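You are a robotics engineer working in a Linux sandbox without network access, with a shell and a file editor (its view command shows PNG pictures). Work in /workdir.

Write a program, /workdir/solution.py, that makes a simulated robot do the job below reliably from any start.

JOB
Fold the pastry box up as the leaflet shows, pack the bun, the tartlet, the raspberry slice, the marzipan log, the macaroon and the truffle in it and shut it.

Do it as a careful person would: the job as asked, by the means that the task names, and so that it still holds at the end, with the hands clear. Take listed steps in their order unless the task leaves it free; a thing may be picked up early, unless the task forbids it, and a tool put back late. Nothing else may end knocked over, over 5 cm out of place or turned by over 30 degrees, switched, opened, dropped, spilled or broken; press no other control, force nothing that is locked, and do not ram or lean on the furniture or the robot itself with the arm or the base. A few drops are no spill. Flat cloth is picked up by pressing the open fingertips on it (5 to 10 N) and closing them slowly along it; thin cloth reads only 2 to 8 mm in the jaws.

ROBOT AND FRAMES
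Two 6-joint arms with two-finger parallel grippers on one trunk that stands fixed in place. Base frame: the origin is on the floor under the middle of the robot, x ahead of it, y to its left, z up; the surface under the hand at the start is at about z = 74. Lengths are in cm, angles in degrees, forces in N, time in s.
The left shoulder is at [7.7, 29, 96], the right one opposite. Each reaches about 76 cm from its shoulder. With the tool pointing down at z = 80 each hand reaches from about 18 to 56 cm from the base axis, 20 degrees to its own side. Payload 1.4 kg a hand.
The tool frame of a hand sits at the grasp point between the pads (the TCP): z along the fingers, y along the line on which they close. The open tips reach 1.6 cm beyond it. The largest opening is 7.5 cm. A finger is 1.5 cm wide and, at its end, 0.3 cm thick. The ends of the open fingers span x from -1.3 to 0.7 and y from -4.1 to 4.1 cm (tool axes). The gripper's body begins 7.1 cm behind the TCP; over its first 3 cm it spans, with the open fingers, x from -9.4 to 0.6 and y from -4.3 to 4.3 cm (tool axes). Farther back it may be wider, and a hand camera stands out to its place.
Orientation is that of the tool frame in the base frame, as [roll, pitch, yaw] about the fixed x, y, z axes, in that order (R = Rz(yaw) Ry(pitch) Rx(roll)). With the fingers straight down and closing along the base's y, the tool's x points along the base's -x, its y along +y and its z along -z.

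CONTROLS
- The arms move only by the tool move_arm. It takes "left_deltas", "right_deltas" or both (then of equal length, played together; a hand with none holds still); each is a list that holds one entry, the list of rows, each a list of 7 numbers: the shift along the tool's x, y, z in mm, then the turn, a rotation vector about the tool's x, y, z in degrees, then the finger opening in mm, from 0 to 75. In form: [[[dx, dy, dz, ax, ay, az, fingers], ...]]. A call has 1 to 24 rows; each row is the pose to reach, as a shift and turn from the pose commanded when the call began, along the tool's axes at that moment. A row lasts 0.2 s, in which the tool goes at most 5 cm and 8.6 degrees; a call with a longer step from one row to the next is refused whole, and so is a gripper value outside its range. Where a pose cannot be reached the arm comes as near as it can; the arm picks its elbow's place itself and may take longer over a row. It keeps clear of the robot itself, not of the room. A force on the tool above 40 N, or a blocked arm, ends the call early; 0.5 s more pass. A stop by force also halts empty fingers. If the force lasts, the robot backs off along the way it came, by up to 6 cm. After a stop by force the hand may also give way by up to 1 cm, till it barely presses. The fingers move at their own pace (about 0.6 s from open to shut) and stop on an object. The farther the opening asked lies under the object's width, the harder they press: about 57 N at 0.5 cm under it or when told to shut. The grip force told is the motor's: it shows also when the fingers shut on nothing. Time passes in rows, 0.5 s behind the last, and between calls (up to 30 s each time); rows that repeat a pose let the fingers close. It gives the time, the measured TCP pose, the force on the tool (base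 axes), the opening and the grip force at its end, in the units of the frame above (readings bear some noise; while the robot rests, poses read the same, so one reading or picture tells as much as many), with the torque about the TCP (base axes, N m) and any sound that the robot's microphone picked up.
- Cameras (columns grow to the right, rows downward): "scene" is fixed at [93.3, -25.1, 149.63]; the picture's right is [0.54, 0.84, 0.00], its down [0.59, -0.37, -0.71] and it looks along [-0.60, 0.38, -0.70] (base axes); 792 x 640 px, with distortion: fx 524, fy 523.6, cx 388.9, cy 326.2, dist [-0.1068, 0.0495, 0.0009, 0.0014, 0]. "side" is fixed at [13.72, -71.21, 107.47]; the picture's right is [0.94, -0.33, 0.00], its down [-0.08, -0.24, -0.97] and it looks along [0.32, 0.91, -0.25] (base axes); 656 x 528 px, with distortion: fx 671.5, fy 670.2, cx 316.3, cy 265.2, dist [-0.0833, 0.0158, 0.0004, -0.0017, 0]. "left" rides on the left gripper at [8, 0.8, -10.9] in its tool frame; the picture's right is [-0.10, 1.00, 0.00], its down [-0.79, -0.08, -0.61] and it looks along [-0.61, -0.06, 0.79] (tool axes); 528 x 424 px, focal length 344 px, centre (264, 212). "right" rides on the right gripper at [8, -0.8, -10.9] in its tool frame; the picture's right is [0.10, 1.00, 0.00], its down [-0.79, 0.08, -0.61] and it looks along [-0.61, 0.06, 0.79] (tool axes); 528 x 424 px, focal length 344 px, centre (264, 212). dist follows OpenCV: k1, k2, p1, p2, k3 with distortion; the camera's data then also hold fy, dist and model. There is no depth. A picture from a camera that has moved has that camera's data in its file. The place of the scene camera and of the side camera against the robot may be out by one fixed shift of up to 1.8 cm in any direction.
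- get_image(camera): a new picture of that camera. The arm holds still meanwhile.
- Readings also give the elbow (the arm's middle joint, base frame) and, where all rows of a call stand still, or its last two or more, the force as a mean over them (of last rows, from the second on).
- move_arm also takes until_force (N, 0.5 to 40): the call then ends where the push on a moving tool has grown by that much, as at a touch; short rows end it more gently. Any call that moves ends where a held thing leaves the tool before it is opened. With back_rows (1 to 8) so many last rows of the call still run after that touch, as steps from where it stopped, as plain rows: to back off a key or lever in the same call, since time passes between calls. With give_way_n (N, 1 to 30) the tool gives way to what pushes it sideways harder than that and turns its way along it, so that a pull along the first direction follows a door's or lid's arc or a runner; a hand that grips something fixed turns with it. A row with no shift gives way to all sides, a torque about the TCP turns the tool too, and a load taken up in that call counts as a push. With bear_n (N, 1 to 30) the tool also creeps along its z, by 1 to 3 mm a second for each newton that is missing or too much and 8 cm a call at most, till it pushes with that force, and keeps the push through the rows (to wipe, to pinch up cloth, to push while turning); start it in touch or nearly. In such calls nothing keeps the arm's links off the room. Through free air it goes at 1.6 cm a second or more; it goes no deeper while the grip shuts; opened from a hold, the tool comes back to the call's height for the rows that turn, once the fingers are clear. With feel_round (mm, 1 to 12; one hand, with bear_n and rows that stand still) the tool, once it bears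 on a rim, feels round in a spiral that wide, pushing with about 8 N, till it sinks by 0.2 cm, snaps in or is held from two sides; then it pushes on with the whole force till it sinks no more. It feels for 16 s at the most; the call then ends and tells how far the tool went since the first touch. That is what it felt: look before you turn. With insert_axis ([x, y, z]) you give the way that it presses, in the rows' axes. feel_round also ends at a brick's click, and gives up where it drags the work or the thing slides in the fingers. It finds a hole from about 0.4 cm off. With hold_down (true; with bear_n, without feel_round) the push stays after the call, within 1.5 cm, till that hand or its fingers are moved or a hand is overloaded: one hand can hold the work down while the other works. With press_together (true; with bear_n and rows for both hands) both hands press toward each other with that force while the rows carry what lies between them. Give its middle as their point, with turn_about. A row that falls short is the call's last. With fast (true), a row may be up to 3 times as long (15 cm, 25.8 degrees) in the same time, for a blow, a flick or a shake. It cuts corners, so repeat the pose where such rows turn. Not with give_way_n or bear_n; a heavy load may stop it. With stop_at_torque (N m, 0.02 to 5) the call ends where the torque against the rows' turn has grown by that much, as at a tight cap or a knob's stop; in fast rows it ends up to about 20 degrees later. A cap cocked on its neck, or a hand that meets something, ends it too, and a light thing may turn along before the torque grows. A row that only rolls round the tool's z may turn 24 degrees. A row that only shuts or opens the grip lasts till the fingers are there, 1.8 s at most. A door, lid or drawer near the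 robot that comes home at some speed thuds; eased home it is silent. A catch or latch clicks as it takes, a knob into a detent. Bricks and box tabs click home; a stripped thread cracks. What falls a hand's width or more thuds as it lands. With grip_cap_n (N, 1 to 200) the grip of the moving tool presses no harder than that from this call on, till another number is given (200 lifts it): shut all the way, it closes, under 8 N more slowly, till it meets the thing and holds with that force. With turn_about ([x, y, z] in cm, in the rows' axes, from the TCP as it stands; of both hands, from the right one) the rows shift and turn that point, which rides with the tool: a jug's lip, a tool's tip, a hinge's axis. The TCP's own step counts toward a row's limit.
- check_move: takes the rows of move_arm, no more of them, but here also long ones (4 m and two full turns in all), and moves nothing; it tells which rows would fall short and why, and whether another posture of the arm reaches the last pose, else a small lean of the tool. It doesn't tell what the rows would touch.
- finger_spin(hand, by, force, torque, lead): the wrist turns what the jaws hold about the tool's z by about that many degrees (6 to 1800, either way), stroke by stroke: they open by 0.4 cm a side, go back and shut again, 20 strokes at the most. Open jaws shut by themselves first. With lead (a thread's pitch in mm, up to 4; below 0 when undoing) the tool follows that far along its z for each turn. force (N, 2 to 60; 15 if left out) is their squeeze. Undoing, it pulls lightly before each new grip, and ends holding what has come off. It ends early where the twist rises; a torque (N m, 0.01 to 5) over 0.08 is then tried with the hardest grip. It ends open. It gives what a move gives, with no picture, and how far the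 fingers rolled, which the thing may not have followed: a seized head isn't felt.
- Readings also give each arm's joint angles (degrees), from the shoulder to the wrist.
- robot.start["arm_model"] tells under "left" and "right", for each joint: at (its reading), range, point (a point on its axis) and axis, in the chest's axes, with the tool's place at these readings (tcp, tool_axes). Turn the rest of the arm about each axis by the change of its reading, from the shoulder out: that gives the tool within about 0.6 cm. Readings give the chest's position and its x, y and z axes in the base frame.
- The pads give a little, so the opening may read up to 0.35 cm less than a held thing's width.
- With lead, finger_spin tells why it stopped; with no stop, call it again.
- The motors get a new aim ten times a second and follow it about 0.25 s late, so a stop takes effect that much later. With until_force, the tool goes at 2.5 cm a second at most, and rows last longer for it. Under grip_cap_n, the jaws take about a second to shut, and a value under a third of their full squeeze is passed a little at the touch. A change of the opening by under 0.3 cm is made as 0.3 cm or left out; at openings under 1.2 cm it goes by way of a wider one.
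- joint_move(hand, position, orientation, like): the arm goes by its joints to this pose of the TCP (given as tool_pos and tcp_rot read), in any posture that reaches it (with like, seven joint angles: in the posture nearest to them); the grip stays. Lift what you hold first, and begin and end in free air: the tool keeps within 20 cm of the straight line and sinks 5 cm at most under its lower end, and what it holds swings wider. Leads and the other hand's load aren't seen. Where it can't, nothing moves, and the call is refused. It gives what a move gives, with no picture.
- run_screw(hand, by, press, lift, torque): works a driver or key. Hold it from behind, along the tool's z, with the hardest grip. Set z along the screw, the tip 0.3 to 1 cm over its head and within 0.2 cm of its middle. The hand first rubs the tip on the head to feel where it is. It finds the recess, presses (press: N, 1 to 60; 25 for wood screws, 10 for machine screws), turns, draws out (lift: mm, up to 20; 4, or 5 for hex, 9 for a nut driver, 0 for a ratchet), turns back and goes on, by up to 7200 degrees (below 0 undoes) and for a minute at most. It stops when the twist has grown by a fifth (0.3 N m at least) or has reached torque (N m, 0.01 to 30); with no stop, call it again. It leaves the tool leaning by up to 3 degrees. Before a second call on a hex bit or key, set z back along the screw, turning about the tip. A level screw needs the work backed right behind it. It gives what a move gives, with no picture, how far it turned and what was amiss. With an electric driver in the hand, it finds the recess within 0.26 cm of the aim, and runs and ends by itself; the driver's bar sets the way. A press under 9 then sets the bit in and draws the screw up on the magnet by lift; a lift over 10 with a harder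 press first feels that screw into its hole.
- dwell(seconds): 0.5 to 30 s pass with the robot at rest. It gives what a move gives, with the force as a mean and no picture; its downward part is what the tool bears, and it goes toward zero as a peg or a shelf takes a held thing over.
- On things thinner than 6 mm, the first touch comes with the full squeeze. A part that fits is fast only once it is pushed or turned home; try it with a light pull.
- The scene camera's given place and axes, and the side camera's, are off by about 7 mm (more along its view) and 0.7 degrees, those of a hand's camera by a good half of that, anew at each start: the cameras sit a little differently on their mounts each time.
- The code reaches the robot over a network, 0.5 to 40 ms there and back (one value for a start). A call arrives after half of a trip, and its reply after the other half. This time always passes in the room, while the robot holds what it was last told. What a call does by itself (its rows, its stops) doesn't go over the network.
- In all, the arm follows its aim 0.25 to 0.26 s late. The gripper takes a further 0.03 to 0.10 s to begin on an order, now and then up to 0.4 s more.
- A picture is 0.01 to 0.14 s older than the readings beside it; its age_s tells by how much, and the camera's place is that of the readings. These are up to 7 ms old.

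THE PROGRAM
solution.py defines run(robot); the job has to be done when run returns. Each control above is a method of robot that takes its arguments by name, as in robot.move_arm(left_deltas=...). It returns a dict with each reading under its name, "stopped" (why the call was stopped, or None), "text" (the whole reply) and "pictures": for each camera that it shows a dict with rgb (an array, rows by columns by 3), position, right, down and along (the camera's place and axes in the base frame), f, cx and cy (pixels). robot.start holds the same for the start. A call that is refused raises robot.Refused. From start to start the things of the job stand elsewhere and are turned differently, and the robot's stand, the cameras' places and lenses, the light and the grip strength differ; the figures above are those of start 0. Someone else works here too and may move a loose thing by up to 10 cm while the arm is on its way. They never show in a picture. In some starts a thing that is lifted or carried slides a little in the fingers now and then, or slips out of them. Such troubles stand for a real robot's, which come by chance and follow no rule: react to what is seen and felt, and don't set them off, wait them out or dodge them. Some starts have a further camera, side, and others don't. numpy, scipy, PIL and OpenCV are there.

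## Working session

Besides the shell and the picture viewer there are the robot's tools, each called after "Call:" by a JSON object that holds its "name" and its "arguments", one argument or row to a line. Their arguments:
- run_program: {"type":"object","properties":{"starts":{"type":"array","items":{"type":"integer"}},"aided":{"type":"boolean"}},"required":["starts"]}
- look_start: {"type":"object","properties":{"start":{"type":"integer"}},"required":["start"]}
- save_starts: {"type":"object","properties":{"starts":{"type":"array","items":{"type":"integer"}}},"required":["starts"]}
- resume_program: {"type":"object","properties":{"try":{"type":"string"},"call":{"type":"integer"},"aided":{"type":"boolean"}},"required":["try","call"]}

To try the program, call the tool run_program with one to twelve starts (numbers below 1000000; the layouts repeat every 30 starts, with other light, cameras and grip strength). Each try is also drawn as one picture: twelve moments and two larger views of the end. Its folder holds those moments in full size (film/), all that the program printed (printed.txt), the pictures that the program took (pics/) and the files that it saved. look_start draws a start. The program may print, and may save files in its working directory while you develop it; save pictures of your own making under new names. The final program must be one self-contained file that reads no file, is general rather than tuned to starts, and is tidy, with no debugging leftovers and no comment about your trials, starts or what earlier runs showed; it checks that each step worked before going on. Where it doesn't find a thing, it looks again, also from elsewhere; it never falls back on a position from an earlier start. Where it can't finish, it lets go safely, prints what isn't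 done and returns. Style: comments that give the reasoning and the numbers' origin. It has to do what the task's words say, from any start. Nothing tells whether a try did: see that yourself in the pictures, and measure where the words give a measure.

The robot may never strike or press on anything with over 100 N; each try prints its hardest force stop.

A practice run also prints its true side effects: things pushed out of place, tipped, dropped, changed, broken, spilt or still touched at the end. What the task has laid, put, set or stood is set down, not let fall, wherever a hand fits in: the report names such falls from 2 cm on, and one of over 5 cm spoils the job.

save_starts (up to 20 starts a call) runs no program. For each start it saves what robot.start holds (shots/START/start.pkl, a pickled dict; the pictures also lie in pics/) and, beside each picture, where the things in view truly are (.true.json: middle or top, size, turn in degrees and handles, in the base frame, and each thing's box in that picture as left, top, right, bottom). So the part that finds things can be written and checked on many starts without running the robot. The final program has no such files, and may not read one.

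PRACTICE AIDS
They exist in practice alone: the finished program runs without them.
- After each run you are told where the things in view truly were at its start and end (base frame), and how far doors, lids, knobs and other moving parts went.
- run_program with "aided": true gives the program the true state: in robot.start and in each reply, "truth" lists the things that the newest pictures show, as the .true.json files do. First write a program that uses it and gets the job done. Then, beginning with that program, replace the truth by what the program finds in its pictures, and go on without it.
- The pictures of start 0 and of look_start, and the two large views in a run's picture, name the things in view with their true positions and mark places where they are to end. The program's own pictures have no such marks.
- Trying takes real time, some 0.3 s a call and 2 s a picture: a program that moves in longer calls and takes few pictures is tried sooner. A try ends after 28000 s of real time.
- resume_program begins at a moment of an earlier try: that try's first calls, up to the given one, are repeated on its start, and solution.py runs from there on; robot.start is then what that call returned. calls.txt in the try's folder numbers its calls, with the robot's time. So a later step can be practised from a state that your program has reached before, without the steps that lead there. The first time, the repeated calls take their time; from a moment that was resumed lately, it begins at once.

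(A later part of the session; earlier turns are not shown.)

```bash
cd /workdir && cat src/70_job.py src/80_run.py
```

```text
# ----------------------------------------------------------------------------------------- the job

def sweep(name, top=102):
    return [{name: angle} for angle in range(0, top, 3)]


SIDES = "left side", "right side"
LOCKED = {"front wall": 90, "wall top": 82, "inner wall": 98,
          **dict.fromkeys((*SIDES, "left front ear", "right front ear"), 90)}
HOOKS = (45, 0), (53, 0), (61, 0), (68, 2), (68, 10), (68, 20), (68, 30), (68, 40), (68, 50)
FRONTS = [LOCKED] + [{"front wall": front, "wall top": top, "inner wall": inner}
                     for front in range(0, 90, 5) for top, inner in HOOKS]
# The wings must stand square to pass inside the side walls; the lid's flap gets a finger's help.
LID_FOLDS = {"left lid wing": 86, "right lid wing": 86, "lid flap": 74}
SHUT = {"back wall": 88, "lid": 91}
LIDS = [SHUT] + [{"back wall": back, "lid": lid} for back in range(0, 88, 4) for lid in range(0, min(back + 9, 80), 4)]


class Job(Body):
    def __init__(self, robot):
        super().__init__(robot)
        self.box = self.mount = self.ground = None
        self.pastries = {}           # where each was last seen or put
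        self.doubted = []            # the spots from which a thing didn't look as expected
        self.checked = False         # whether a look has just shown that the box has stayed

    # ------------------------------------------------------------------------------------ moving

    def hook(self):
        return self.box.angles["wall top"] + self.box.angles["inner wall"]

    def lid(self):
        return self.box.angles["back wall"] + self.box.angles["lid"]

    def height(self):
        """How high the hands travel."""
        return max(11, self.box.marks()[:, 2].max() + 5) if self.box else 11

    def fits(self, arm, step, spare=3):
        return arm.margin(*self.box.step(step)[:2]) > spare

    def act(self, arm, steps, pace=0.7, **options):
        self.move(arm, [self.box.step(step) for step in steps], pace, **options)

    def park(self, arm, aside=40):
        """Up and off to the arm's own side, out of the other's way."""
        out = turn(UP, aside if arm is self.left else -aside) @ X
        goal = Step(arm.foot + 24 * out, pointing_down(np.cross(UP, out)), 0)
        if np.linalg.norm(arm.pose()[0] - goal.tip) > 3:
            self.travel(arm, goal, self.height(), grip_cap_n=FREE_GRIP)

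    def doubt(self, spot, why):
        """A picture on the way doesn't show a thing where it should be.  If a closer look has just
        brought the hand back to the same spot, that picture is overruled."""
        if all(np.linalg.norm(spot - other) > 1.5 for other in self.doubted[-3:]):
            self.doubted.append(spot)
            raise Trouble(why)

    def approach(self, arm, step, check=True):
        """To a pose near the box, with a last picture on the way: it tells whether the box is still
        there, and takes out what the calibration leaves in this posture."""
        hover = self.box.step(hovering(step))
        self.travel(arm, hover, self.height(), grip_cap_n=FREE_GRIP)
        if check:
            fit = fit_box([self.view(arm)], self.box, blurs=(5, 3.5, 2.5, 2, 1.5), roam=0.25)
            if fit.support > 0.55 and np.linalg.norm((fit.box.place - self.box.place)[:2]) < 0.8:
                self.box = fit.box
            elif fit.count > 50:
                self.doubt(hover.tip, "the box seems to have been moved")
        self.act(arm, [step], 0.6)
        self.settle(arm, self.box.step(step))

    def retreat(self):
        """Lets go of whatever the hands hold, and draws them back the way they point.  Once they have
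        room they open wide, lest a folded wall spring apart between them and come along."""
        for arm in (self.right, self.left):
            for _ in range(3):
                tip, R = arm.pose()
                if tip[2] > TABLE + self.height() - 2:
                    break
                loose, wide = (min(arm.opening + 2, 7.5), 7.5) if arm.opening > 0.08 else (0, 0)
                back = lambda far, up, opening: Step(tip - far * R[:, 2] + up * UP, R, opening)
                with suppress(Trouble):
                    self.move(arm, [back(0, 0.3, loose)] * 4 + [back(2, 0.3, loose)] + [back(2, 0.3, wide)] * 3
                              + [back(5, 0, wide), back(5, 3, wide)], 0.4, grip_cap_n=FREE_GRIP)
                    break

    def until(self, done, attempt, guesses, what, tries=6):
        """Makes attempts, with a look after each, until the pictures show that it is done."""
        for _ in range(tries):
            if done():
                return
            try:
                attempt()
            except Trouble:
                self.retreat()
            self.look(*guesses)
        if not done():
            raise GiveUp(what)

    # ----------------------------------------------------------------------------------- looking

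    def view(self, arm=None):
        """A new picture from that hand's camera, or else from the scene camera."""
        camera = arm.side if arm else "scene"
        reply = self.robot.get_image(camera=camera)
        self.heard += reply["text"]
        return View(reply["pictures"][camera], arm, [a for a in (self.left, self.right) if a is not arm], self.mount)

    def survey(self, target, wanted, shunned=()):
        """Two pictures of the target from the left hand that show the wanted points, as far apart as may be
        along both axes of the box, so that no edge moves along both lines of sight."""
        arm, marks, poses = self.left, self.box.point(self.box.marks()[::4]), []
        for azimuth, lean, distance in grid(np.arange(0, 360, 15), (-10, 0, 14), (33, 40)):
            step = sighting(arm, target, azimuth, lean, distance)
            hand, eye = hand_points(arm, step), step.tip + step.R @ arm.camera_place
            if (arm.margin(step.tip, step.R) > 4 and np.linalg.norm(hand[:, None] - marks, axis=2).min() > 5
                    and self.ground.room_for(np.zeros((1, 3)), hand - TABLE * UP)[0] > 4
                    and all(np.linalg.norm(step.tip - view.tip) > 6 for view in shunned)):
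                shown = in_picture((wanted - eye) @ step.R @ arm.camera_axes).mean()
                poses.append((step, unit(target - eye) @ self.box.R * (33 / distance) ** 0.5, shown))
        if not poses:
            return []
        steps, ways, shown = zip(*poses)
        worth = np.prod(abs(np.array(ways)[:, None] - ways)[..., :2], -1) * (np.outer(shown, shown) + 0.01) ** 2
        views = []
        for step in sorted((steps[k] for k in np.unravel_index(worth.argmax(), worth.shape)),
                           key=lambda step: abs(arm.joints_for(step.tip, step.R)[0] - arm.joints).max()):
            with suppress(Trouble):
                self.travel(arm, step, self.height(), grip_cap_n=FREE_GRIP)
            views.append(self.view(arm))
        return views

    def look(self, *guesses):
        """Finds the box's place, and for each list of guesses the angles of the creases that it names."""
        creases = [name for group in guesses for name in group[-1]]
        spot = np.mean([crease_of(name)[0] for name in creases or ["base"]], 0) * 0.6 + 2 * UP
        panels = [NAMES.index(name) for name in carried_by(creases or ["base"])]
        wanted = np.isin(MARK_PANEL, panels) & (MARK_KIND == CUT)
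        with suppress(Trouble):
            self.park(self.right)
        views, box = [], self.box
        for attempt in range(4):
            views = views[-2:] + self.survey(box.point(spot), box.point(box.marks()[wanted]), views)
            fit = make_out(views, box, guesses)
            if fit.support > 0.55 and fit.doubt[:2].max() < 0.3:
                self.box = fit.box
                return
            if fit.support > 0.5:
                box = Box(fit.box.place, box.angles)
            if attempt % 2 == 0 and fit.support <= 0.5:   # it may have been moved far: ask the scene camera
                with suppress(Trouble):
                    self.park(self.left)
                box = self.box = find_box([self.view()], box, 15, 60, 1.2, creases, play=(0.01, 0.01)).box
                views = []
        raise GiveUp("the box can't be made out")

    def calibrate(self, arm, doubt):
        views = []
        for step in calibration_steps(arm, self.box):
            with suppress(Trouble):
                self.travel(arm, step, self.height())
            views.append(self.view(arm))
        box = calibrate_from(arm, views, self.box, doubt)
        self.box = box or self.box
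        return box is not None

    def get_bearings(self):
        """Finds the blank, calibrates the left arm and the scene camera on it, and maps the table."""
        views = [View(self.robot.start["pictures"]["scene"], None, (self.left, self.right))]
        for aside in (40, 15, 30, 0):
            self.park(self.right, aside)
            views.append(self.view())
            first = find_box(views[-1:], Box((40, 17, 0)), 30, 180, 1.5, play=(0.01, 0.01))
            self.box = first.box.copy()
            calibrated = first.support > 0.45 and self.calibrate(self.left, [1.5] * 3)
            self.park(self.left)
            self.park(self.right, -15)
            views.append(self.view())
            again = fit_box(views[-1:], first.box, play=(0.01, 0.01))
            if calibrated and again.support > 0.45 and np.linalg.norm((again.box.place - first.box.place)[:2]) < 1:
                break
        else:
            raise GiveUp("the blank can't be made out")
        # The scene camera's true pose is the one from which the blank shows where the hand has found it.
        view, R = views[-1], self.box.R @ again.box.R.T
        view.eye, view.axes = self.box.origin + R @ (view.eye - again.box.origin), R @ view.axes
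        fit = fit_box([view], self.box, play=(0.8, 2), roam=0.01)
        self.mount = fit.eye, fit.axes
        for view in views:
            view.eye, view.axes = self.mount
        self.ground = Ground(views, self.box)
        self.park(self.right)

    # ----------------------------------------------------------------------------------- sliding

    def make_room(self, *needs):
        """Slides the box to where it suits the needs, unless it does already.  Gives the way for each.
        A slide ends up to 0.7 cm off its aim, so in a tight place the next one would do no better."""
        for enough in (0.55, 0.2, 0.05, -np.inf):
            worth, ways = comfort(self.ground, self.box, self.box.place[None], needs)
            walls = self.handles((0, -4, 4))
            if worth[0] > enough or not walls:
                break
            grips = [hinge.gripping(angle, 0, 2.5) for hinge, angle in walls]
            best, grip, path = plan_slide(self.ground, self.box, self.left, grips, needs)
            if best < worth[0] + 0.25 or worth[0] > 0.2 and np.linalg.norm((path[-1] - path[0]) * [1, 1, 0.3]) < 2:
                break
            try:
                self.slide(*walls[grip], path)
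            except Trouble:
                self.retreat()
            self.look()
        return [way[0] for way in ways]

    def handles(self, offsets):
        """Grips on the side walls that stand.  They fold a wall a little further in, since one that is
        held open keeps that."""
        return [(hinge._replace(point=tuple(hinge.point + along * Y)), min(self.box.angles[name] + 6, 90))
                for name in SIDES for hinge in hinges(name) for along in offsets if self.box.angles[name] > 45]

    def take_side(self, hinge, angle):
        self.approach(self.left, hinge.gripping(angle, 3.4, 6.5))
        self.act(self.left, [hinge.gripping(angle, 3.4, 2.5)] + [hinge.gripping(angle, 0, 2.5)] * 4, 0.5)
        if self.left.opening < 0.08:
            raise Trouble("the fingers missed the side wall")

    def slide(self, hinge, angle, path):
        """Takes the box by a side wall and slides it along the path."""
        arm, at = self.left, lambda opening, depth=2.5: hinge.gripping(angle, opening, depth)
        self.park(self.right)
        self.take_side(hinge, angle)
        self.move(arm, [Box(place).step(at(0)) for place in path])
        self.box.place = path[-1]
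        self.settle(arm, self.box.step(at(0)))
        self.act(arm, [at(3)] * 3 + [at(3, 8)])

    # ------------------------------------------------------------------------------- the folds

    def flap_need(self, name, stage, top=134):
        """The poses for a flap that is still flat (stage 0), raised a little (1) or standing (2)."""
        length, top = FLAPS[name][2], 118 if "wing" in name or name == "wall top" else top
        poses = [lambda h: pinch_poses(h, length), lambda h: overfold_poses(h, length, top),
                 lambda h: flatten_poses(h, length)]
        return Need(self.left, {hinge: sum((p(hinge) for p in poses[stage:3 if "wing" in name else 2]), [])
                                for hinge in hinges(name)})

    def fold_flap(self, name, least):
        """Folds a flap till it rests at `least` or more, or nearly so if the hardest fold is repeated in vain.
        Pinches alone leave it under 48 degrees.  Only a wing that stands can be straddled to flatten it."""
        length, angle, guesses, hardest, jams = FLAPS[name][2], lambda: self.box.angles[name], sweep(name, 49), 0, 0

        def attempt():
            nonlocal hardest, jams
            stage = 0 if angle() < 17 else 2 if angle() > 62 and "wing" in name else 1
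            hardest += angle() > 62
            if stage:
                guesses[:] = sweep(name)
            hinge, = self.make_room(self.flap_need(name, stage, min(least / 0.62 + 12, 134)))
            if stage == 0:
                jams += 1                        # unless it gets through
                pinch_up(self, hinge, length, angle(), jams - 1)
                jams -= 1
            elif stage == 1:
                overfold(self, hinge, length, angle(), 141)
            else:
                flatten(self, hinge, length, angle())

        self.until(lambda: angle() >= least - 2 * max(hardest - 1, 0), attempt, [guesses],
                   f"the {name} isn't folded", 15)

    def fold_sides(self):
        """The side that is easier where the blank lies comes first: it is the handle to slide it by."""
        ease = lambda name: comfort(self.ground, self.box, self.box.place[None], [self.flap_need(name, 0, 95)])[0][0]
        first, second = sorted(SIDES, key=ease, reverse=True)
        self.fold_flap(first, 50)
        for name in (second, first):
            self.fold_flap(name, 78)

    def calibrate_right(self):
        self.make_room(hold_need(self.right, -16.5, -45), *(ear_need(self.left, name) for name in EARS))
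        for _ in range(3):
            self.park(self.left)
            if self.calibrate(self.right, [0.01] * 3):
                return
            self.look()
        raise GiveUp("the right hand can't make out the box")

    def fold_ears(self):
        unfolded = lambda: [name for name in EARS if self.box.angles[name] < (85 if "back" in name else 68)]

        def attempt():
            names = unfolded()
            hold, *flips = self.make_room(hold_need(self.right, -16.5, -45),
                                          *(ear_need(self.left, name) for name in names))
            self.park(self.left)
            hold_down(self, self.right, hold)
            for name, flip in zip(names, flips):
                fold_ear(self, name, flip)
            let_go(self, self.right, hold)

        self.until(lambda: not unfolded(), attempt, [sweep(name, 112) for name in EARS], "the ears aren't folded in", 5)

    def crease_hook(self):
        def attempt():
            if self.hook() < 34:
                grip, hold, way = self.make_room(*scoop_needs(self))
                self.park(self.left)
                scoop_hook(self, grip, hold, way)
                self.park(self.right)
                let_go(self, self.left, hold)
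            else:
                hinge, = self.make_room(self.flap_need("wall top", 1))
                overfold(self, hinge, 5.37, self.hook(), 118, least=2.2)

        self.until(lambda: self.hook() > 54, attempt, [sweep("wall top")], "the inner wall isn't creased", 8)

    def fold_front(self):
        """A wall whose tabs have missed their slots looks locked for a minute or two, so it takes the click, too."""
        angles, guesses = lambda: self.box.angles, [guess for guess in FRONTS if guess["inner wall"] <= 10]

        def attempt():
            front = angles()["front wall"]
            if front >= 40:
                guesses[:] = FRONTS
            hold, way = self.make_room(hold_need(self.left, 2, 28), front_need(self.right))
            self.park(self.right)
            hold_down(self, self.left, hold)
            (lift_front if front < 17 else raise_front if front < 40 else lock_front)(self, way)
            self.park(self.right)
            let_go(self, self.left, hold)

        self.heard = ""
        locked = lambda: angles()["front wall"] > 80 and self.hook() > 165 and "click" in self.heard
        self.until(locked, attempt, [guesses], "the front wall isn't locked", 12)
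        self.box.angles.update(LOCKED)

    def fold_back(self):
        def attempt():
            flip, skew, hold, *_ = self.make_room(*lid_needs(self), *pack_needs(self))
            self.park(self.left)
            hold_down(self, self.right, hold)
            if self.lid() < 13:
                lift_lid(self, flip)
            else:
                raise_back(self, skew)
            let_go(self, self.right, hold)

        self.until(lambda: self.lid() > 40, attempt, [LIDS], "the back wall isn't folded")

    # ---------------------------------------------------------------------------------- packing

    def look_down(self, spot):
        """A picture of the spot between the right hand's open fingers, from as nearly above as the arm can come."""
        arm, marks, poses = self.right, self.box.point(self.box.marks()), []
        for azimuth, lean in grid(np.arange(0, 360, 15), range(-25, 36, 10)):
            step = sighting(arm, np.r_[spot[:2], BOARD_TOP], azimuth, lean, 33)._replace(opening=7.5)
            if arm.margin(step.tip, step.R) > 4 and clearance(arm, step, marks) > 4:
                poses.append((abs(lean + 15) + abs(arm.joints_for(step.tip, step.R)[0][5]) / 20, step))
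        if poses:
            with suppress(Trouble):
                self.travel(arm, min(poses, key=lambda pose: pose[0])[1], self.height(), grip_cap_n=FREE_GRIP)
        return self.view(arm)

    def left_out(self):
        """The pastries that the scene camera sees outside the box, in the right arm's reach."""
        for arm in (self.left, self.right):
            self.park(arm)
        found = find_pastries(self.view(), self.right.foot[:2] + (39, 22), 36, self.box)
        return {name: place for name, place in found.items()
                if place[0] > self.ground.edge and not self.box.holds(place[:3])}

    def spots_for(self, name, everywhere):
        """Where the pastry was last seen, where the scene camera sees it, then the box and the table in reach."""
        if name in self.pastries:
            yield self.pastries[name]
        yield from (place for other, place in self.left_out().items() if other == name)
        if everywhere:
            yield self.box.place
            yield from (self.right.foot + reach * turn(UP, way)[:, 0]
                        for reach in (42, 56, 25) for way in range(-15, 66, 20))

    def locate(self, name, everywhere):
        """A pastry is measured near the middle of a picture.  Those still to be packed are noted on the way."""
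        later = list(PASTRIES)[list(PASTRIES).index(name) + 1:]
        for spot in self.spots_for(name, everywhere):
            for _ in range(2):
                found = find_pastries(self.look_down(spot), spot, 20, self.box)
                self.pastries.update({other: place for other, place in found.items()
                                      if other in later and not self.box.holds(place[:3])})
                if name not in found:
                    break
                if np.linalg.norm(found[name][:2] - spot[:2]) < 5:
                    self.pastries[name] = found[name]
                    return found[name]
                spot = found[name]

    def slot(self, name):
        return np.r_[self.box.point(slot_of(name)[:3]), self.box.place[2] + 90]

    def box_has_stayed(self):
        """The scene camera tells this best; the hand's stands in where an arm is in its way."""
        fits = (fit_box([self.view(arm)], self.box, play=(0.01, 0.01)) for arm in (None, self.right))
        shift = lambda fit: np.linalg.norm((fit.box.place - self.box.place) * [1, 1, 0.1])
        return any(fit.support > 0.57 and fit.count > 50 and shift(fit) < 1 for fit in fits)

    def transfer(self, name, take, put):
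        """If the box has been moved meanwhile, the pastry goes back to where it was."""
        place, slot, put = pick_up(self, name, take), self.slot(name), (put[0] + self.box.place[2], put[1])
        trusted, self.checked = self.checked, False
        try:
            carry(self, grip_step(slot, *put, 0))
            if trusted or self.box_has_stayed():
                return set_down(self, name, slot, put)
        except Trouble:
            self.wait(0.7)                       # emptied fingers take that long to shut
            if self.right.opening < EMPTY:
                self.pastries[name] = np.r_[self.right.pose()[0][:2], place[2:]]
                raise
        carry(self, grip_step(place, *take, 0))
        set_down(self, name, place, take)
        before = self.box.place
        self.look()
        self.checked = np.linalg.norm((self.box.place - before)[:2]) < 0.7
        raise Trouble("the way into the box wasn't clear")

    def pack(self, name):
        """The walls' shade can hide a pastry.  So one that the fingers have left on the box's floor counts
        as packed unless it is seen elsewhere."""
        placed, self.pastries = False, self.pastries or self.left_out()
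        for _ in range(7):
            if not placed:
                self.make_room(*lid_needs(self), *pack_needs(self))
                self.park(self.left)
            place = self.locate(name, everywhere=not placed)
            if place is None:
                if placed:
                    return
                raise GiveUp(f"the {name} can't be found")
            inside = self.box.holds(place[:3])
            if inside and (placed or np.linalg.norm((place - self.slot(name))[:2]) < 1.5):
                return
            worth, take, put = choose_grip(self, name, place)
            if inside and worth < 0.2:
                return
            if take is None:
                raise GiveUp(f"the {name} is out of reach")
            try:
                placed = False
                self.transfer(name, take, put)
                placed = True
            except Trouble:
                self.retreat()
        raise GiveUp(f"the {name} won't go into the box")

    def pack_strays(self):
        """A last look round, in case one has come out again or the box was moved under it."""
        for name, place in self.left_out().items():
            found = find_pastries(self.look_down(place), place, 5, self.box, 1.5 * SURE)
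            if name in found and not self.box.holds(found[name][:3]):
                self.pastries[name] = found[name]
                self.pack(name)

    def shut(self):
        def attempt():
            _, skew, _, way = self.make_room(*lid_needs(self))
            self.park(self.left)
            shut_lid(self, skew, way)

        self.until(lambda: self.lid() > 172, attempt, [LIDS], "the box isn't shut", 5)


def run(robot):
    job = Job(robot)
    steps = [("find the blank", job.get_bearings), ("fold the sides", job.fold_sides),
             ("calibrate the right arm", job.calibrate_right), ("fold the ears", job.fold_ears),
             ("crease the inner wall", job.crease_hook), ("lock the front wall", job.fold_front),
             *((f"fold the {name}", partial(job.fold_flap, name, least)) for name, least in LID_FOLDS.items()),
             ("fold the back wall", job.fold_back),
             *((f"pack the {name}", partial(job.pack, name)) for name in PASTRIES),
             ("check that all are packed", job.pack_strays), ("shut the box", job.shut)]
    # Each step goes by what it sees, so after a mishap it can simply begin again.
    mishaps = 0
    while steps:
        try:
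            steps[0][1]()
            steps.pop(0)
        except (Trouble, GiveUp) as reason:
            job.retreat()
            mishaps += 1
            if isinstance(reason, GiveUp) or mishaps > 6:
                print(f"Stopped: {reason}.  Not done: {', '.join(what for what, _ in steps)}.")
                break
    else:
        print("The box is folded, packed and shut.")
    for arm in (job.right, job.left):
        with suppress(Trouble):
            job.park(arm)
```

```bash
cd /workdir && cat src/00_head.py src/10_arm.py src/65_pack.py; cat dev/l.sh
```

```text
"""Fold the pastry box, pack six pastries in it and shut it.

Units are cm, degrees, N and N m.  A hand's pose is that of the point midway between the ends of its
fingertips, in the base frame, as corrected by the calibration that the program makes at its start.
"""
import re
from collections import namedtuple
from contextlib import suppress
from functools import partial

import cv2
import numpy as np
from scipy.ndimage import distance_transform_edt
from scipy.sparse import coo_matrix
from scipy.sparse.csgraph import dijkstra
from scipy.spatial.transform import Rotation

TABLE = 74.0                      # the task's figure; the calibration takes up what it is out by
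X, Y, UP = np.eye(3)
DOWN = np.diag([-1.0, 1.0, -1.0])  # the tool's axes with the fingers straight down


class Trouble(Exception):
    """A step went wrong in a way that another attempt may mend."""


class GiveUp(Exception):
    """The job can't be finished."""


def unit(v):
    v = np.asarray(v, float)
    return v / np.linalg.norm(v)


def turn(axis, degrees):
    return cv2.Rodrigues(np.radians(degrees) * np.asarray(axis, float))[0]


def turn_vector(R):
    return Rotation.from_matrix(R).as_rotvec(degrees=True)


def rotations(axis, degrees):
    """Turns about a unit axis, for an array of angles."""
    x, y, z = axis
    K, angle = np.array([[0, -z, y], [z, 0, -x], [-y, x, 0]]), np.radians(degrees)[..., None, None]
    return np.eye(3) + np.sin(angle) * K + (1 - np.cos(angle)) * (K @ K)


def sin(degrees):
    return np.sin(np.radians(degrees))


def cos(degrees):
    return np.cos(np.radians(degrees))


def wrap(degrees):
    return (degrees + 180) % 360 - 180


def grid(*axes):
    """All combinations of the given values, one to a row."""
    return np.stack(np.meshgrid(*axes, indexing="ij"), -1).reshape(-1, len(axes))


def pointing_down(closing):
    """The tool's axes with the fingers straight down, closing along the given level direction."""
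    y = unit(closing)
    return np.column_stack([np.cross(y, -UP), y, -UP])


# ---------------------------------------------------------------------------------------- the arms

# Link sizes are those of the robot's arm model.  The arm is a turret, three parallel pitch joints
# and a two-joint wrist; the fingertips lie 4.4 cm off the last joint's axis.
UPPER_ARM, FOREARM, WRIST_DROP = 26.4, np.array([24.5, 0, 6.0]), 7.4
WRIST_TO_TIP = np.array([4.4, 0, 18.23])
TCP_TO_TIP = np.array([0, 0, 1.6])
STRETCH = 51.3                                         # shoulder to pitch joint, just short of straight
RANGE = np.array([[-140, -88, -88, -178, -88, -118], [140, 118, 85, -4, 88, 118.0]])
PLATFORM = 15, 93                                      # its front edge (x) and its top (z)
STIFFNESS = np.array([80, 80, 80, 10, 10, 10.0])       # N m/rad: joint lag against the force read

# The left hand's camera in the tool frame (from the tips); the right one is its mirror image.
CAMERA_PLACE = np.array([8.01, 0.79, -12.54])
CAMERA_AXES = np.array([[-.0975, .9952, 0], [-.7869, -.077, -.6122], [-.6093, -.0598, .7907]]).T

# What the calibration seeks, and how large each part is apt to be: six joint offsets, a shift of
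# the arm's foot, and a shift and a turn of the camera on its mount.
CALIBRATION_SPREAD = np.array([.5, .7, .7, 3, 2, 4, 1.5, 1.5, .8, .4, .4, .4, .4, .4, .4])

# A pose to reach with an opening in cm, and the force that the hand is to exert there, acting at a point.
Step = namedtuple("Step", "tip R opening force at", defaults=(None, None))


def chain(foot, q):
    """Tip pose, joint axes and points on them, for the joint angles q (arrays of them, too)."""
    turret, *pitches, sway, spin = np.moveaxis(q, -1, 0)
    R = rotations(UP, turret)
    p = foot + R @ (2 * X)
    axes, points = [UP], [foot]
    for angle, link in zip(pitches, (UPPER_ARM * UP, FOREARM, -WRIST_DROP * UP)):
        axes.append(R[..., 1])
        points.append(p)
        R = R @ rotations(Y, angle)
        p = p + R @ link
    axes.append(R[..., 0])
    R = R @ rotations(X, sway)
    axes.append(R[..., 2])
    R = R @ rotations(UP, spin) @ DOWN
    return p + R @ WRIST_TO_TIP, R, axes, points + [p, p]


def solve_chain(foot, tip, R):
    """Joint angles for tip poses (arrays of them, too) and the stretch that they ask of the arm."""
    w = tip - R @ WRIST_TO_TIP - foot
    turret = np.degrees(np.arctan2(w[..., 1], w[..., 0]))
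    M = rotations(UP, -turret) @ R @ DOWN
    pitch = np.degrees(np.arctan2(M[..., 0, 2], M[..., 2, 2]))
    sway = np.degrees(np.arcsin(np.clip(-M[..., 1, 2], -1, 1)))
    spin = np.degrees(np.arctan2(M[..., 1, 0], M[..., 1, 1]))
    out = np.hypot(w[..., 0], w[..., 1]) - 2 + WRIST_DROP * sin(pitch)
    up = w[..., 2] + WRIST_DROP * cos(pitch)
    stretch, fore = np.hypot(out, up), np.linalg.norm(FOREARM)
    bend = np.arccos(np.clip((stretch ** 2 - UPPER_ARM ** 2 - fore ** 2) / (2 * UPPER_ARM * fore), -1, 1))
    shoulder = np.degrees(np.arctan2(out, up) - np.arctan2(fore * np.sin(bend), UPPER_ARM + fore * np.cos(bend)))
    elbow = np.degrees(bend - np.arctan2(FOREARM[0], FOREARM[2]))
    return np.stack([turret, shoulder, elbow, pitch - shoulder - elbow, sway, spin], -1), stretch


class Arm:
    """One arm: its readings, its calibration and the pose that it was last told."""

    def __init__(self, side, start):
        self.side = side
        sign = 1 if side == "left" else -1
        self.foot = np.array([6, 30 * sign, 95.99])
        self.camera_place = CAMERA_PLACE * [1, sign, 1]
        self.camera_axes = CAMERA_AXES * np.outer([1, sign, 1], [sign, 1, 1])
        self.calibration = np.zeros(15)
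        self.read(start)
        self.aim, self.sure = self.read_pose, True        # the last command, and whether it is known exactly
        self.aim_opening = min(self.opening, 7.5)

    def read(self, reply):
        get = lambda name: reply[f"{self.side}_{name}"]
        R = Rotation.from_euler("xyz", get("tcp_rot"), degrees=True).as_matrix()
        self.read_pose = np.array(get("tool_pos")), R
        self.joints = solve_chain(self.foot, self.read_pose[0] + R @ TCP_TO_TIP, R)[0]
        self.opening, self.grip, self.force = get("opening"), get("grasp_force"), np.array(get("force"))
        self.posture = get("joint angles")

    def pose(self, joints=None, calibration=None):
        c = self.calibration if calibration is None else calibration
        return chain(self.foot + c[6:9], (self.joints if joints is None else joints) + c[:6])[:2]

    def camera(self, joints=None, calibration=None):
        c = self.calibration if calibration is None else calibration
        tip, R = self.pose(joints, c)
        return tip + R @ (self.camera_place + c[9:12]), R @ turn(c[12:], 1) @ self.camera_axes

    def parts(self):
        """Corners of convex bodies that cover the arm: two fingers (wedges), the hand, the links."""
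        tip, R, _, joints = chain(self.foot + self.calibration[6:9], self.joints + self.calibration[:6])
        finger = np.array([(.7, 0, 0), (-.6, 0, 0), (.7, .3, 0), (-.6, .3, 0), (.7, 0, -8.6), (.7, 2.8, -8.6),
                           (.7, 2.8, -6.9), (-9.4, 0, -6.9), (-9.4, 2.8, -6.9)]) + self.opening / 2 * Y
        hand = [finger, finger * [1, -1, 1], grid((-9.4, 1), (-5, 5), (-18, -8.6)), grid((0, 10), (-3, 3), (-16, -10))]
        link = grid(*[(-3.5, 3.5)] * 3)
        links = [np.r_[a + link, b + link] for a, b in zip(joints[1:4], joints[2:5])]
        return [tip + part @ R.T for part in hand] + links

    def joints_for(self, tip, R):
        q, stretch = solve_chain(self.foot + self.calibration[6:9], tip, R)
        return q - self.calibration[:6], stretch

    def margin(self, tip, R):
        """How far poses lie within the arm's range, in degrees (1 cm of stretch or of room counts as 4)."""
        q, stretch = self.joints_for(tip, R)
        low, high = self.limits()
        return np.minimum(4 * np.minimum(STRETCH - stretch, self.room(q)), np.minimum(q - low, high - q).min(-1))

    def room(self, q):
        """The room that the controller, going by the readings, has left between the hand and the platform
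        under the shoulders.  The balls are those that match the answers of check_move."""
        tip, R, _, joints = chain(self.foot, q)
        balls = [(joints[3], 7), (joints[4], 7), (tip + R @ self.camera_place, 5)]
        balls += [(tip + R @ [-4.4, y, -10], 6) for y in (4, -4)]
        to_platform = lambda p: np.hypot(np.maximum(p[..., 0] - PLATFORM[0], 0), np.maximum(p[..., 2] - PLATFORM[1], 0))
        to_turret = lambda p: np.linalg.norm((p - self.foot)[..., :2], axis=-1) - 5
        return np.min([np.minimum(to_platform(p), to_turret(p)) - radius for p, radius in balls], 0)

    def limits(self):
        """The stops hold for the true angles, and the controller minds them in the read ones."""
        return RANGE[0] - np.minimum(self.calibration[:6], 0), RANGE[1] - np.maximum(self.calibration[:6], 0)

    def strain(self, step):
        """How far a step's force puts the command from the hand.  At about 1 the arm counts as blocked."""
        (p, R), (p0, R0) = self.command(step), self.command(step._replace(force=None))
        return max(np.linalg.norm(p - p0) / 15, np.linalg.norm(turn_vector(R @ R0.T)) / 28)

    def nearest_joints(self, tip, R, shifts=(0,)):
        """Joint angles within range for a pose, if need be leaning otherwise or shifted outward.  High up, a hand
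        that leans inward has to come more upright, and so has one that leans outward near the platform."""
        if self.margin(tip, R) < 1:
            out, changes = unit((tip - self.foot) * [1, 1, 0]), grid(shifts, range(-30, 46, 2))
            tips, turns = tip + changes[:, :1] * out, rotations(np.cross(out, UP), changes[:, 1]) @ R
            best = (np.minimum(self.margin(tips, turns), 2) - abs(changes) @ [0.15, 0.05]).argmax()
            tip, R = tips[best], turns[best]
        low, high = self.limits()
        return np.clip(self.joints_for(tip, R)[0], low + 1, high - 1)

    def command(self, step):
        """The TCP pose to ask for.  The joints are springs, so a force is had by aiming each joint
        beyond its place by the torque that the force needs there."""
        if step.force is None or not step.force.any():
            return self.tcp_pose(self.nearest_joints(step.tip, step.R))
        q = self.joints_for(step.tip, step.R)[0]
        _, _, axes, points = chain(self.foot + self.calibration[6:9], q + self.calibration[:6])
        at = step.tip if step.at is None else step.at
        torque = np.cross(axes, at - np.array(points)) @ step.force / 100
        return self.tcp_pose(q + np.degrees(torque / STIFFNESS))

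    def tcp_pose(self, q):
        tip, R = chain(self.foot, np.clip(q, RANGE[0] + 0.5, RANGE[1] - 0.5))[:2]
        return tip - R @ TCP_TO_TIP, R

    def rows(self, commands, pace):
        """Commands (place, axes, opening) cut into rows; a pace of 1 is just under the limit of 5 cm and
        8.6 degrees a row.  Bringing the rows within the joints' range may make them longer again."""
        def cut(commands, pace):
            p0, R0 = self.aim
            for p, R, opening in commands:
                change = turn_vector(R0.T @ R)
                count = int(max(np.linalg.norm(p - p0) / 4.7, np.linalg.norm(change) / 8.2) / pace) + 1
                yield from ((p0 + (p - p0) * share, R0 @ turn(change, share), opening)
                            for share in np.arange(1, count + 1) / count)
                p0, R0 = p, R

        in_range = lambda p, R: self.tcp_pose(solve_chain(self.foot, p + R @ TCP_TO_TIP, R)[0])
        return list(cut([(*in_range(p, R), opening) for p, R, opening in cut(commands, pace)], 1.03))

    def deltas(self, rows):
        p0, R0 = self.aim
        return [np.r_[10 * R0.T @ (p - p0), turn_vector(R0.T @ R), np.clip(10 * opening, 0, 75)].tolist()
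                for p, R, opening in rows]


class Body:
    """Both arms, and the calls that move them."""

    def __init__(self, robot):
        self.robot = robot
        self.left, self.right = Arm("left", robot.start), Arm("right", robot.start)
        self.heard = ""

    def take(self, reply):
        self.left.read(reply)
        self.right.read(reply)
        self.heard += reply["text"]
        return reply

    def stopped(self, moving, before):
        """A stop sets both arms' commands to where the hands were at that moment."""
        for arm in (self.left, self.right):
            arm.aim, arm.sure = arm.read_pose if arm is moving else before[arm], False

    def move(self, arm, steps, pace=0.7, carrying=False, along=(), **options):
        """Runs one arm through the steps, and the other one through a few `along` with it.  A stop or a
        pose out of reach is Trouble.  The robot also stops when card merely slides between the fingers;
        that counts only while `carrying`."""
        other = self.right if arm is self.left else self.left
        plans = {a: a.rows([(*a.command(step), step.opening) for step in todo], pace)
                 for a, todo in ((arm, steps), (other, along)) if todo}
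        kept = plans[other][-1][:2] if along else other.aim
        for _ in range(8):
            while plans[arm]:
                count, before = min(len(plans[arm]), 24), {a: a.read_pose for a in (arm, other)}
                parts = {a: (rows + rows[-1:] * count)[:count] for a, rows in plans.items()}
                deltas = {a.side + "_deltas": [a.deltas(rows)] for a, rows in parts.items()}
                try:
                    reply = self.take(self.robot.move_arm(**deltas, **options))
                except self.robot.Refused as refusal:
                    raise Trouble(refusal)
                for a, rows in parts.items():
                    a.aim, a.aim_opening = rows[-1][:2], rows[-1][2]
                if reply["stopped"]:
                    break
                if "out of reach" in reply["text"]:
                    arm.aim, arm.sure = arm.read_pose, False
                    raise Trouble(f"the {arm.side} hand fell short of a pose")
                plans = {arm: plans[arm][24:]}
            else:
                return
            self.stopped(arm, before)
            slipped = re.search(r"in row (\d+).*left the tool", reply["stopped"])
            if carrying or not slipped:
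                break
            again = other.rows([(*kept, other.aim_opening)], 1)
            rest = plans[arm][int(slipped[1]) - 1:]
            plans = {arm: arm.rows(rest + rest[-1:] * (len(again) - len(rest)), 1), other: again}
        raise Trouble(reply["stopped"])

    def anchor(self, arm):
        """Moves are counted from the last command, which a stop leaves known to half a centimetre only.
        A joint move names its pose outright, and so makes it exact again.  Only in free air."""
        place, R = arm.aim
        pose = dict(position=place.tolist(), orientation=Rotation.from_matrix(R).as_euler("xyz", degrees=True).tolist())
        try:
            reply = self.take(self.robot.joint_move(hand=arm.side, like=arm.posture, **pose))
            arm.sure = not reply["stopped"]
        except self.robot.Refused:
            arm.aim = arm.read_pose

    def settle(self, arm, step):
        """Friction leaves the wrist joints up to 2 degrees short.  Aiming as far beyond brings them
        home, and the same friction then keeps them there."""
        goal = arm.joints_for(step.tip, step.R)[0]
        if np.linalg.norm(arm.pose()[0] - step.tip) > 0.25 or abs(goal - arm.joints).max() > 1:
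            beyond = Step(*arm.pose(goal + np.clip(goal - arm.joints, -3, 3)), step.opening)
            self.move(arm, [beyond] * 3 + [step])

    def wait(self, seconds):
        before = {arm: arm.read_pose for arm in (self.left, self.right)}
        reply = self.take(self.robot.dwell(seconds=seconds))
        if reply["stopped"]:
            self.stopped(None, before)
            raise Trouble(reply["stopped"])

    def travel(self, arm, goal, height, **options):
        """To a pose by way of a safe height over the table.  The wrist joints go straight to their
        new angles, so that the last one unwinds the way that it can."""
        over = lambda tip, R: arm.nearest_joints(np.r_[tip[:2], max(tip[2], TABLE + height)], R, range(0, 12, 2))
        q0, q1 = over(*arm.pose()), over(goal.tip, goal.R)
        count = int(max(np.abs(q1 - q0).max() / 5.5, np.linalg.norm(goal.tip - arm.pose()[0]) / 3.5)) + 1
        steps = [Step(*arm.pose(q0), arm.aim_opening)]
        if not arm.sure:
            self.move(arm, steps)
            self.anchor(arm)
        steps += [Step(*arm.pose(over(*arm.pose(q))), goal.opening) for q in np.linspace(q0, q1, count + 1)[1:]]
        self.move(arm, steps + [goal], pace=1, **options)


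# ----------------------------------------------------------------------------------------- packing

# A pastry weighs about 0.35 N and dents from 7 N on.  Fingers that find themselves well under their cap
# close by 0.3 cm more, which adds 2 N on the soft bun but 5 N or more on the others: hence their low cap.
BUN_GRIP, GENTLE_GRIP = 3.5, 2
EMPTY = 1                        # fingers that read less than this hold no pastry
HOVER = 4.7                      # from here the camera sees a pastry whole, ahead of the fingers
OVER_BOARD, OVER_WALL = 4.3, 6.3  # how high a pastry's foot is carried: 1.3 cm over the others, and over the rim


def grip_step(place, heading, lean, opening, up=0):
    """The fingertips just over a pastry's foot; friction keeps them 0.3 cm higher.  The hand leans outward,
    which adds to its reach and lifts the fingers' slanted edge clear of the walls."""
    R = turn(UP, heading) @ turn(Y, -lean) @ DOWN
    return Step(place[:3] + (0.75 + up) * UP + R @ [0.15, 0, 0.45], R, opening)


def clearance(arm, step, points):
    """How far the points stay from the wedge of the fingers and from the camera."""
    local = (points - step.tip) @ step.R
    x, y, z = local.T
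    wedge = np.max([z, x - 0.7, (1.28 * z - 0.6 - x) / 1.62, -9.4 - x,
                    (abs(y) + 0.36 * z - step.opening / 2 - 0.3) / 1.06, abs(y) - 5], 0)
    return min(wedge.min(), np.linalg.norm(local - arm.camera_place, axis=1).min() - 3)


def slot_of(name):
    return np.array([*PASTRIES[name].slot, HALF_CARD, 90])


def put_need(arm, box, name):
    """The headings and leans in which a hand has room to let go of a pastry in its slot.  The wedge
    is drawn a little large, and a light touch only nudges the box."""
    earlier = list(PASTRIES)[:list(PASTRIES).index(name)]
    points = np.concatenate([box.marks()] + [points_of(other, slot_of(other)) for other in earlier])
    ways = {(90 + off, lean): grip_step(slot_of(name), 90 + off, lean, PASTRIES[name].width + 0.5)
            for off in ((0, -10, 10) if name in LONG else (0, -12, 12, -24, 24)) for lean in (28, 34, 22, 38, 16, 10)}
    room = {way: clearance(arm, step, points) for way, step in ways.items()}
    return Need(arm, {way: [step, hovering(step)]
                      for way, step in ways.items() if room[way] > min(max(room.values()), 0.1) - 0.5})


def pack_needs(job):
    """The back row is the hardest to reach."""
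    return [put_need(job.right, job.box, name) for name, pastry in PASTRIES.items() if pastry.slot[1] > 0]


def choose_grip(job, name, place):
    """How well a pastry can be had (below 0 it can't), and the headings and leans to take it and to put
    it in.  It swivels in the soft grip as it lands, so the two leans may differ; and closing fingers
    turn a long one straight, so they may be set a little askew."""
    arm, box = job.right, job.box
    points = np.concatenate([box.point(box.marks())]
                            + [points_of(*item) for item in job.pastries.items() if item[0] != name])
    ease = lambda *steps: min(min(arm.margin(step.tip, step.R) for step in steps) / 4, 1)
    puts = {way: ease(*map(box.step, steps)) - abs(way[0] - 90) / 200 - abs(way[1] - 26) / 300
            for way, steps in put_need(arm, box, name).ways.items()}
    headings = grid((place[3], place[3] + 180), range(-24, 25, 8)) if name in LONG else grid(range(0, 360, 10), [0])
    options = []
    for heading, askew in headings:
        for lean in range(-26, 43, 4):
            step, hover = (grip_step(place, heading + askew, lean, PASTRIES[name].width + 2.2, up) for up in (0, HOVER))
            worth = ease(step, hover)
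            if worth > -1:
                spin = arm.joints_for(step.tip, step.R)[0][5]
                worth = min(worth, clearance(arm, step, points) + 0.4) - abs(askew) / 80 - abs(spin) / 2000
                put = max(puts, key=lambda way: puts[way] - abs(way[1] - lean) / 90)
                options.append((worth + puts[put] - abs(put[1] - lean) / 90, worth, (heading + askew, lean), put))
    return max(options)[1:] if options else (-1, None, None)


def pick_up(job, name, way):
    """A last picture from just over the pastry takes out what the calibration leaves.  Gives its place."""
    arm, width, place = job.right, PASTRIES[name].width, job.pastries[name]
    hover = grip_step(place, *way, 7.5, HOVER)
    job.travel(arm, hover, job.height(), grip_cap_n=FREE_GRIP)
    job.settle(arm, hover)
    view = job.view(arm)
    options = candidates(view, name, spots_in_view(view, place, 2.5, job.box), job.box)
    sure, _, found = max(options, key=lambda option: option[0], default=(0, name, place))
    if sure < 0.7 * SURE or abs(sin(found[3] - place[3])) > 0.5:
        job.doubt(hover.tip, f"the {name} seems to have been moved")
        found = place
    # The view is slanted, so along it an error in the hand's height shows as a shift: half of that is believed.
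    shift, ahead = at_level(view, found, place[2])[:3] - place[:3], turn(UP, way[0])[:, 0]
    shift -= np.clip(shift @ ahead / 2, -0.6, 0.6) * ahead
    place = np.r_[place[:3] + shift, found[3]]
    at = lambda opening, up=0: grip_step(place, *way, opening, up)
    wide = min(width + 2.2 + (5.4 * abs(sin(way[0] - place[3])) if name in LONG else 0), 7.5)
    job.move(arm, [at(wide, HOVER), at(wide, 2.5)], 0.4)
    job.settle(arm, at(wide, 2.5))
    job.move(arm, [at(wide)], 0.2)
    job.move(arm, [at(0)], grip_cap_n=BUN_GRIP if name == "bun" else GENTLE_GRIP)
    if not width - 1.7 < arm.opening < width + 0.9:       # the pads and the pastry give by up to 1.1 cm
        job.move(arm, [at(wide)] * 4 + [at(wide, HOVER)], 0.3)
        raise Trouble(f"the fingers missed the {name}")
    return place


def carry(job, goal):
    """To over the goal, no higher than need be."""
    arm, steps = job.right, []
    (tip, R), end = arm.pose(), arm.joints_for(goal.tip, goal.R)[0]
    count = int(max(abs(end - arm.joints).max() / 4, np.linalg.norm(goal.tip - tip) / 2)) + 1
    for share in np.linspace(0, 1, count + 1):
        p, R = arm.pose(arm.joints + share * (end - arm.joints))
        near = abs((p - job.box.origin) @ job.box.R)[:2].max() < 14      # half the box, half a pastry, a step and a cm
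        steps.append(Step(np.r_[p[:2], TABLE + 0.4 + (OVER_WALL if near else OVER_BOARD)], R, 0))
    over = goal._replace(tip=np.r_[goal.tip[:2], steps[-1].tip[2]])
    job.move(arm, steps + [over] * 2, 0.6, carrying=True)
    job.settle(arm, over)
    if arm.opening < EMPTY:
        raise Trouble("the pastry has slipped out")


def set_down(job, name, place, way):
    """Shutting the fingers again over it tells whether it has stayed down."""
    arm, at = job.right, lambda opening, up: grip_step(place, *way, opening, up)
    for spare in (0.5, 1.2, 2):
        wide = max(PASTRIES[name].width, arm.opening) + spare
        job.move(arm, [at(0, 1.7), at(0, -0.1)], 0.25, carrying=True)
        job.move(arm, [at(wide, -0.1)] * 4)
        job.move(arm, [at(wide, 2.5), at(wide, OVER_WALL)], 0.25)
        job.move(arm, [at(0, OVER_WALL)])
        if arm.opening < EMPTY:
            break
    job.pastries[name] = place


#!/bin/bash
# l.sh run_start from to
awk -v a=$2 -v b=$3 '($1+0>=a && $1+0<=b) || ($1=="NOTE" && $2>=a && $2<=b)' /workdir/runs/$1/out.txt | cut -c1-${W:-118}; echo
```

```bash
cd /workdir && bash dev/l.sh 096_start2014 687 735 | cut -c1-260; ls runs/096_start2014 runs/096_start2014/pics | tail -30
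```

```text
688 l -11.8,29.1,21.83 z0,0 o0.00 g41 f1,0,2
691 r 12.6,-38.3,23.93 z10,-9 o7.50 g0 f-9,-5,-6
692 r -1.2,-1.0,18.46 z25,1 o7.50 g0 f1,6,1
694 r 13.9,-57.7,19.58 z-2,-15 o7.50 g0 f4,0,2
696 r 15.5,-43.5,18.97 z5,-14 o7.50 g0 f10,3,2
698 r 11.5,-29.5,19.29 z8,-12 o7.50 g0 f1,0,3
700 r 11.1,-21.2,15.16 z12,8 o7.50 g0 f7,6,2
702 r 20.8,-15.6,6.05 z24,22 o7.50 g0 f-7,-4,-0
703 r 20.9,-15.6,5.80 z24,23 o7.50 g0 f7,5,1
705 r 21.0,-15.7,3.96 z25,23 o7.20 g0 f1,-0,1
706 r 20.8,-15.8,3.42 z24,22 o7.20 g0 f-4,-2,-2
707 r 20.9,-15.7,1.36 z24,23 o7.20 g0 f-7,-4,2
708 r 21.1,-15.6,1.38 z25,23 o0.00 g1 f-0,-0,0
709 r 20.7,-15.9,5.11 z24,22 o7.17 g0 f2,0,-1
710 r 18.6,-18.0,11.71 z23,22 o7.45 g0 f-2,-2,-4
711 r 11.3,-21.1,15.03 z12,8 o7.45 g0 f5,3,2
713 r 21.9,-14.3,6.10 z24,23 o7.45 g0 f5,3,-0
714 r 21.9,-14.5,5.58 z24,22 o7.45 g0 f-1,-1,-1
716 r 22.4,-14.3,4.06 z24,23 o7.45 g0 f7,5,0
717 r 22.4,-14.6,3.64 z24,22 o7.45 g0 f6,4,-1
718 r 22.4,-14.5,1.45 z24,22 o7.45 g0 f1,0,1
719 r 22.5,-14.4,1.43 z25,23 o0.00 g2 f-0,0,1
720 r 22.2,-14.8,5.14 z24,22 o7.22 g0 f-1,0,-2
721 r 20.0,-16.7,11.66 z23,22 o7.50 g0 f0,1,-2
722 r 14.2,-21.7,16.06 z10,12 o7.50 g0 f9,6,3
724 r 23.4,-13.7,6.09 z24,23 o7.50 g0 f9,5,-1
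725 r 23.6,-13.6,5.59 z24,23 o7.50 g0 f2,1,-0
727 r 23.7,-13.5,4.19 z25,23 o7.20 g0 f4,2,1
728 r 23.5,-13.7,3.04 z24,22 o7.20 g0 f7,3,-0
729 r 23.8,-13.5,1.59 z24,23 o7.20 g0 f1,-0,2
730 r 23.8,-13.4,1.36 z24,23 o0.00 g0 f0,0,0
731 r 23.5,-13.5,4.96 z24,23 o7.17 g0 f9,4,-1
732 r 21.4,-15.4,11.40 z23,22 o7.48 g0 f2,3,-3
733 r 14.0,-18.9,15.57 z13,8 o7.48 g0 f-12,-9,-4
735 r 24.4,-12.1,5.50 z31,20 o7.48 g0 f-4,-2,0

759_right.json
759_right.png
761_right.json
761_right.png
764_right.json
764_right.png
772_right.json
772_right.png
775_right.json
775_right.png
783_right.json
783_right.png
786_right.json
786_right.png
795_right.json
795_right.png
798_right.json
798_right.png
806_right.json
806_right.png
809_right.json
809_right.png
812_right.json
812_right.png
815_right.json
815_right.png
823_right.json
823_right.png
826_right.json
826_right.png
```

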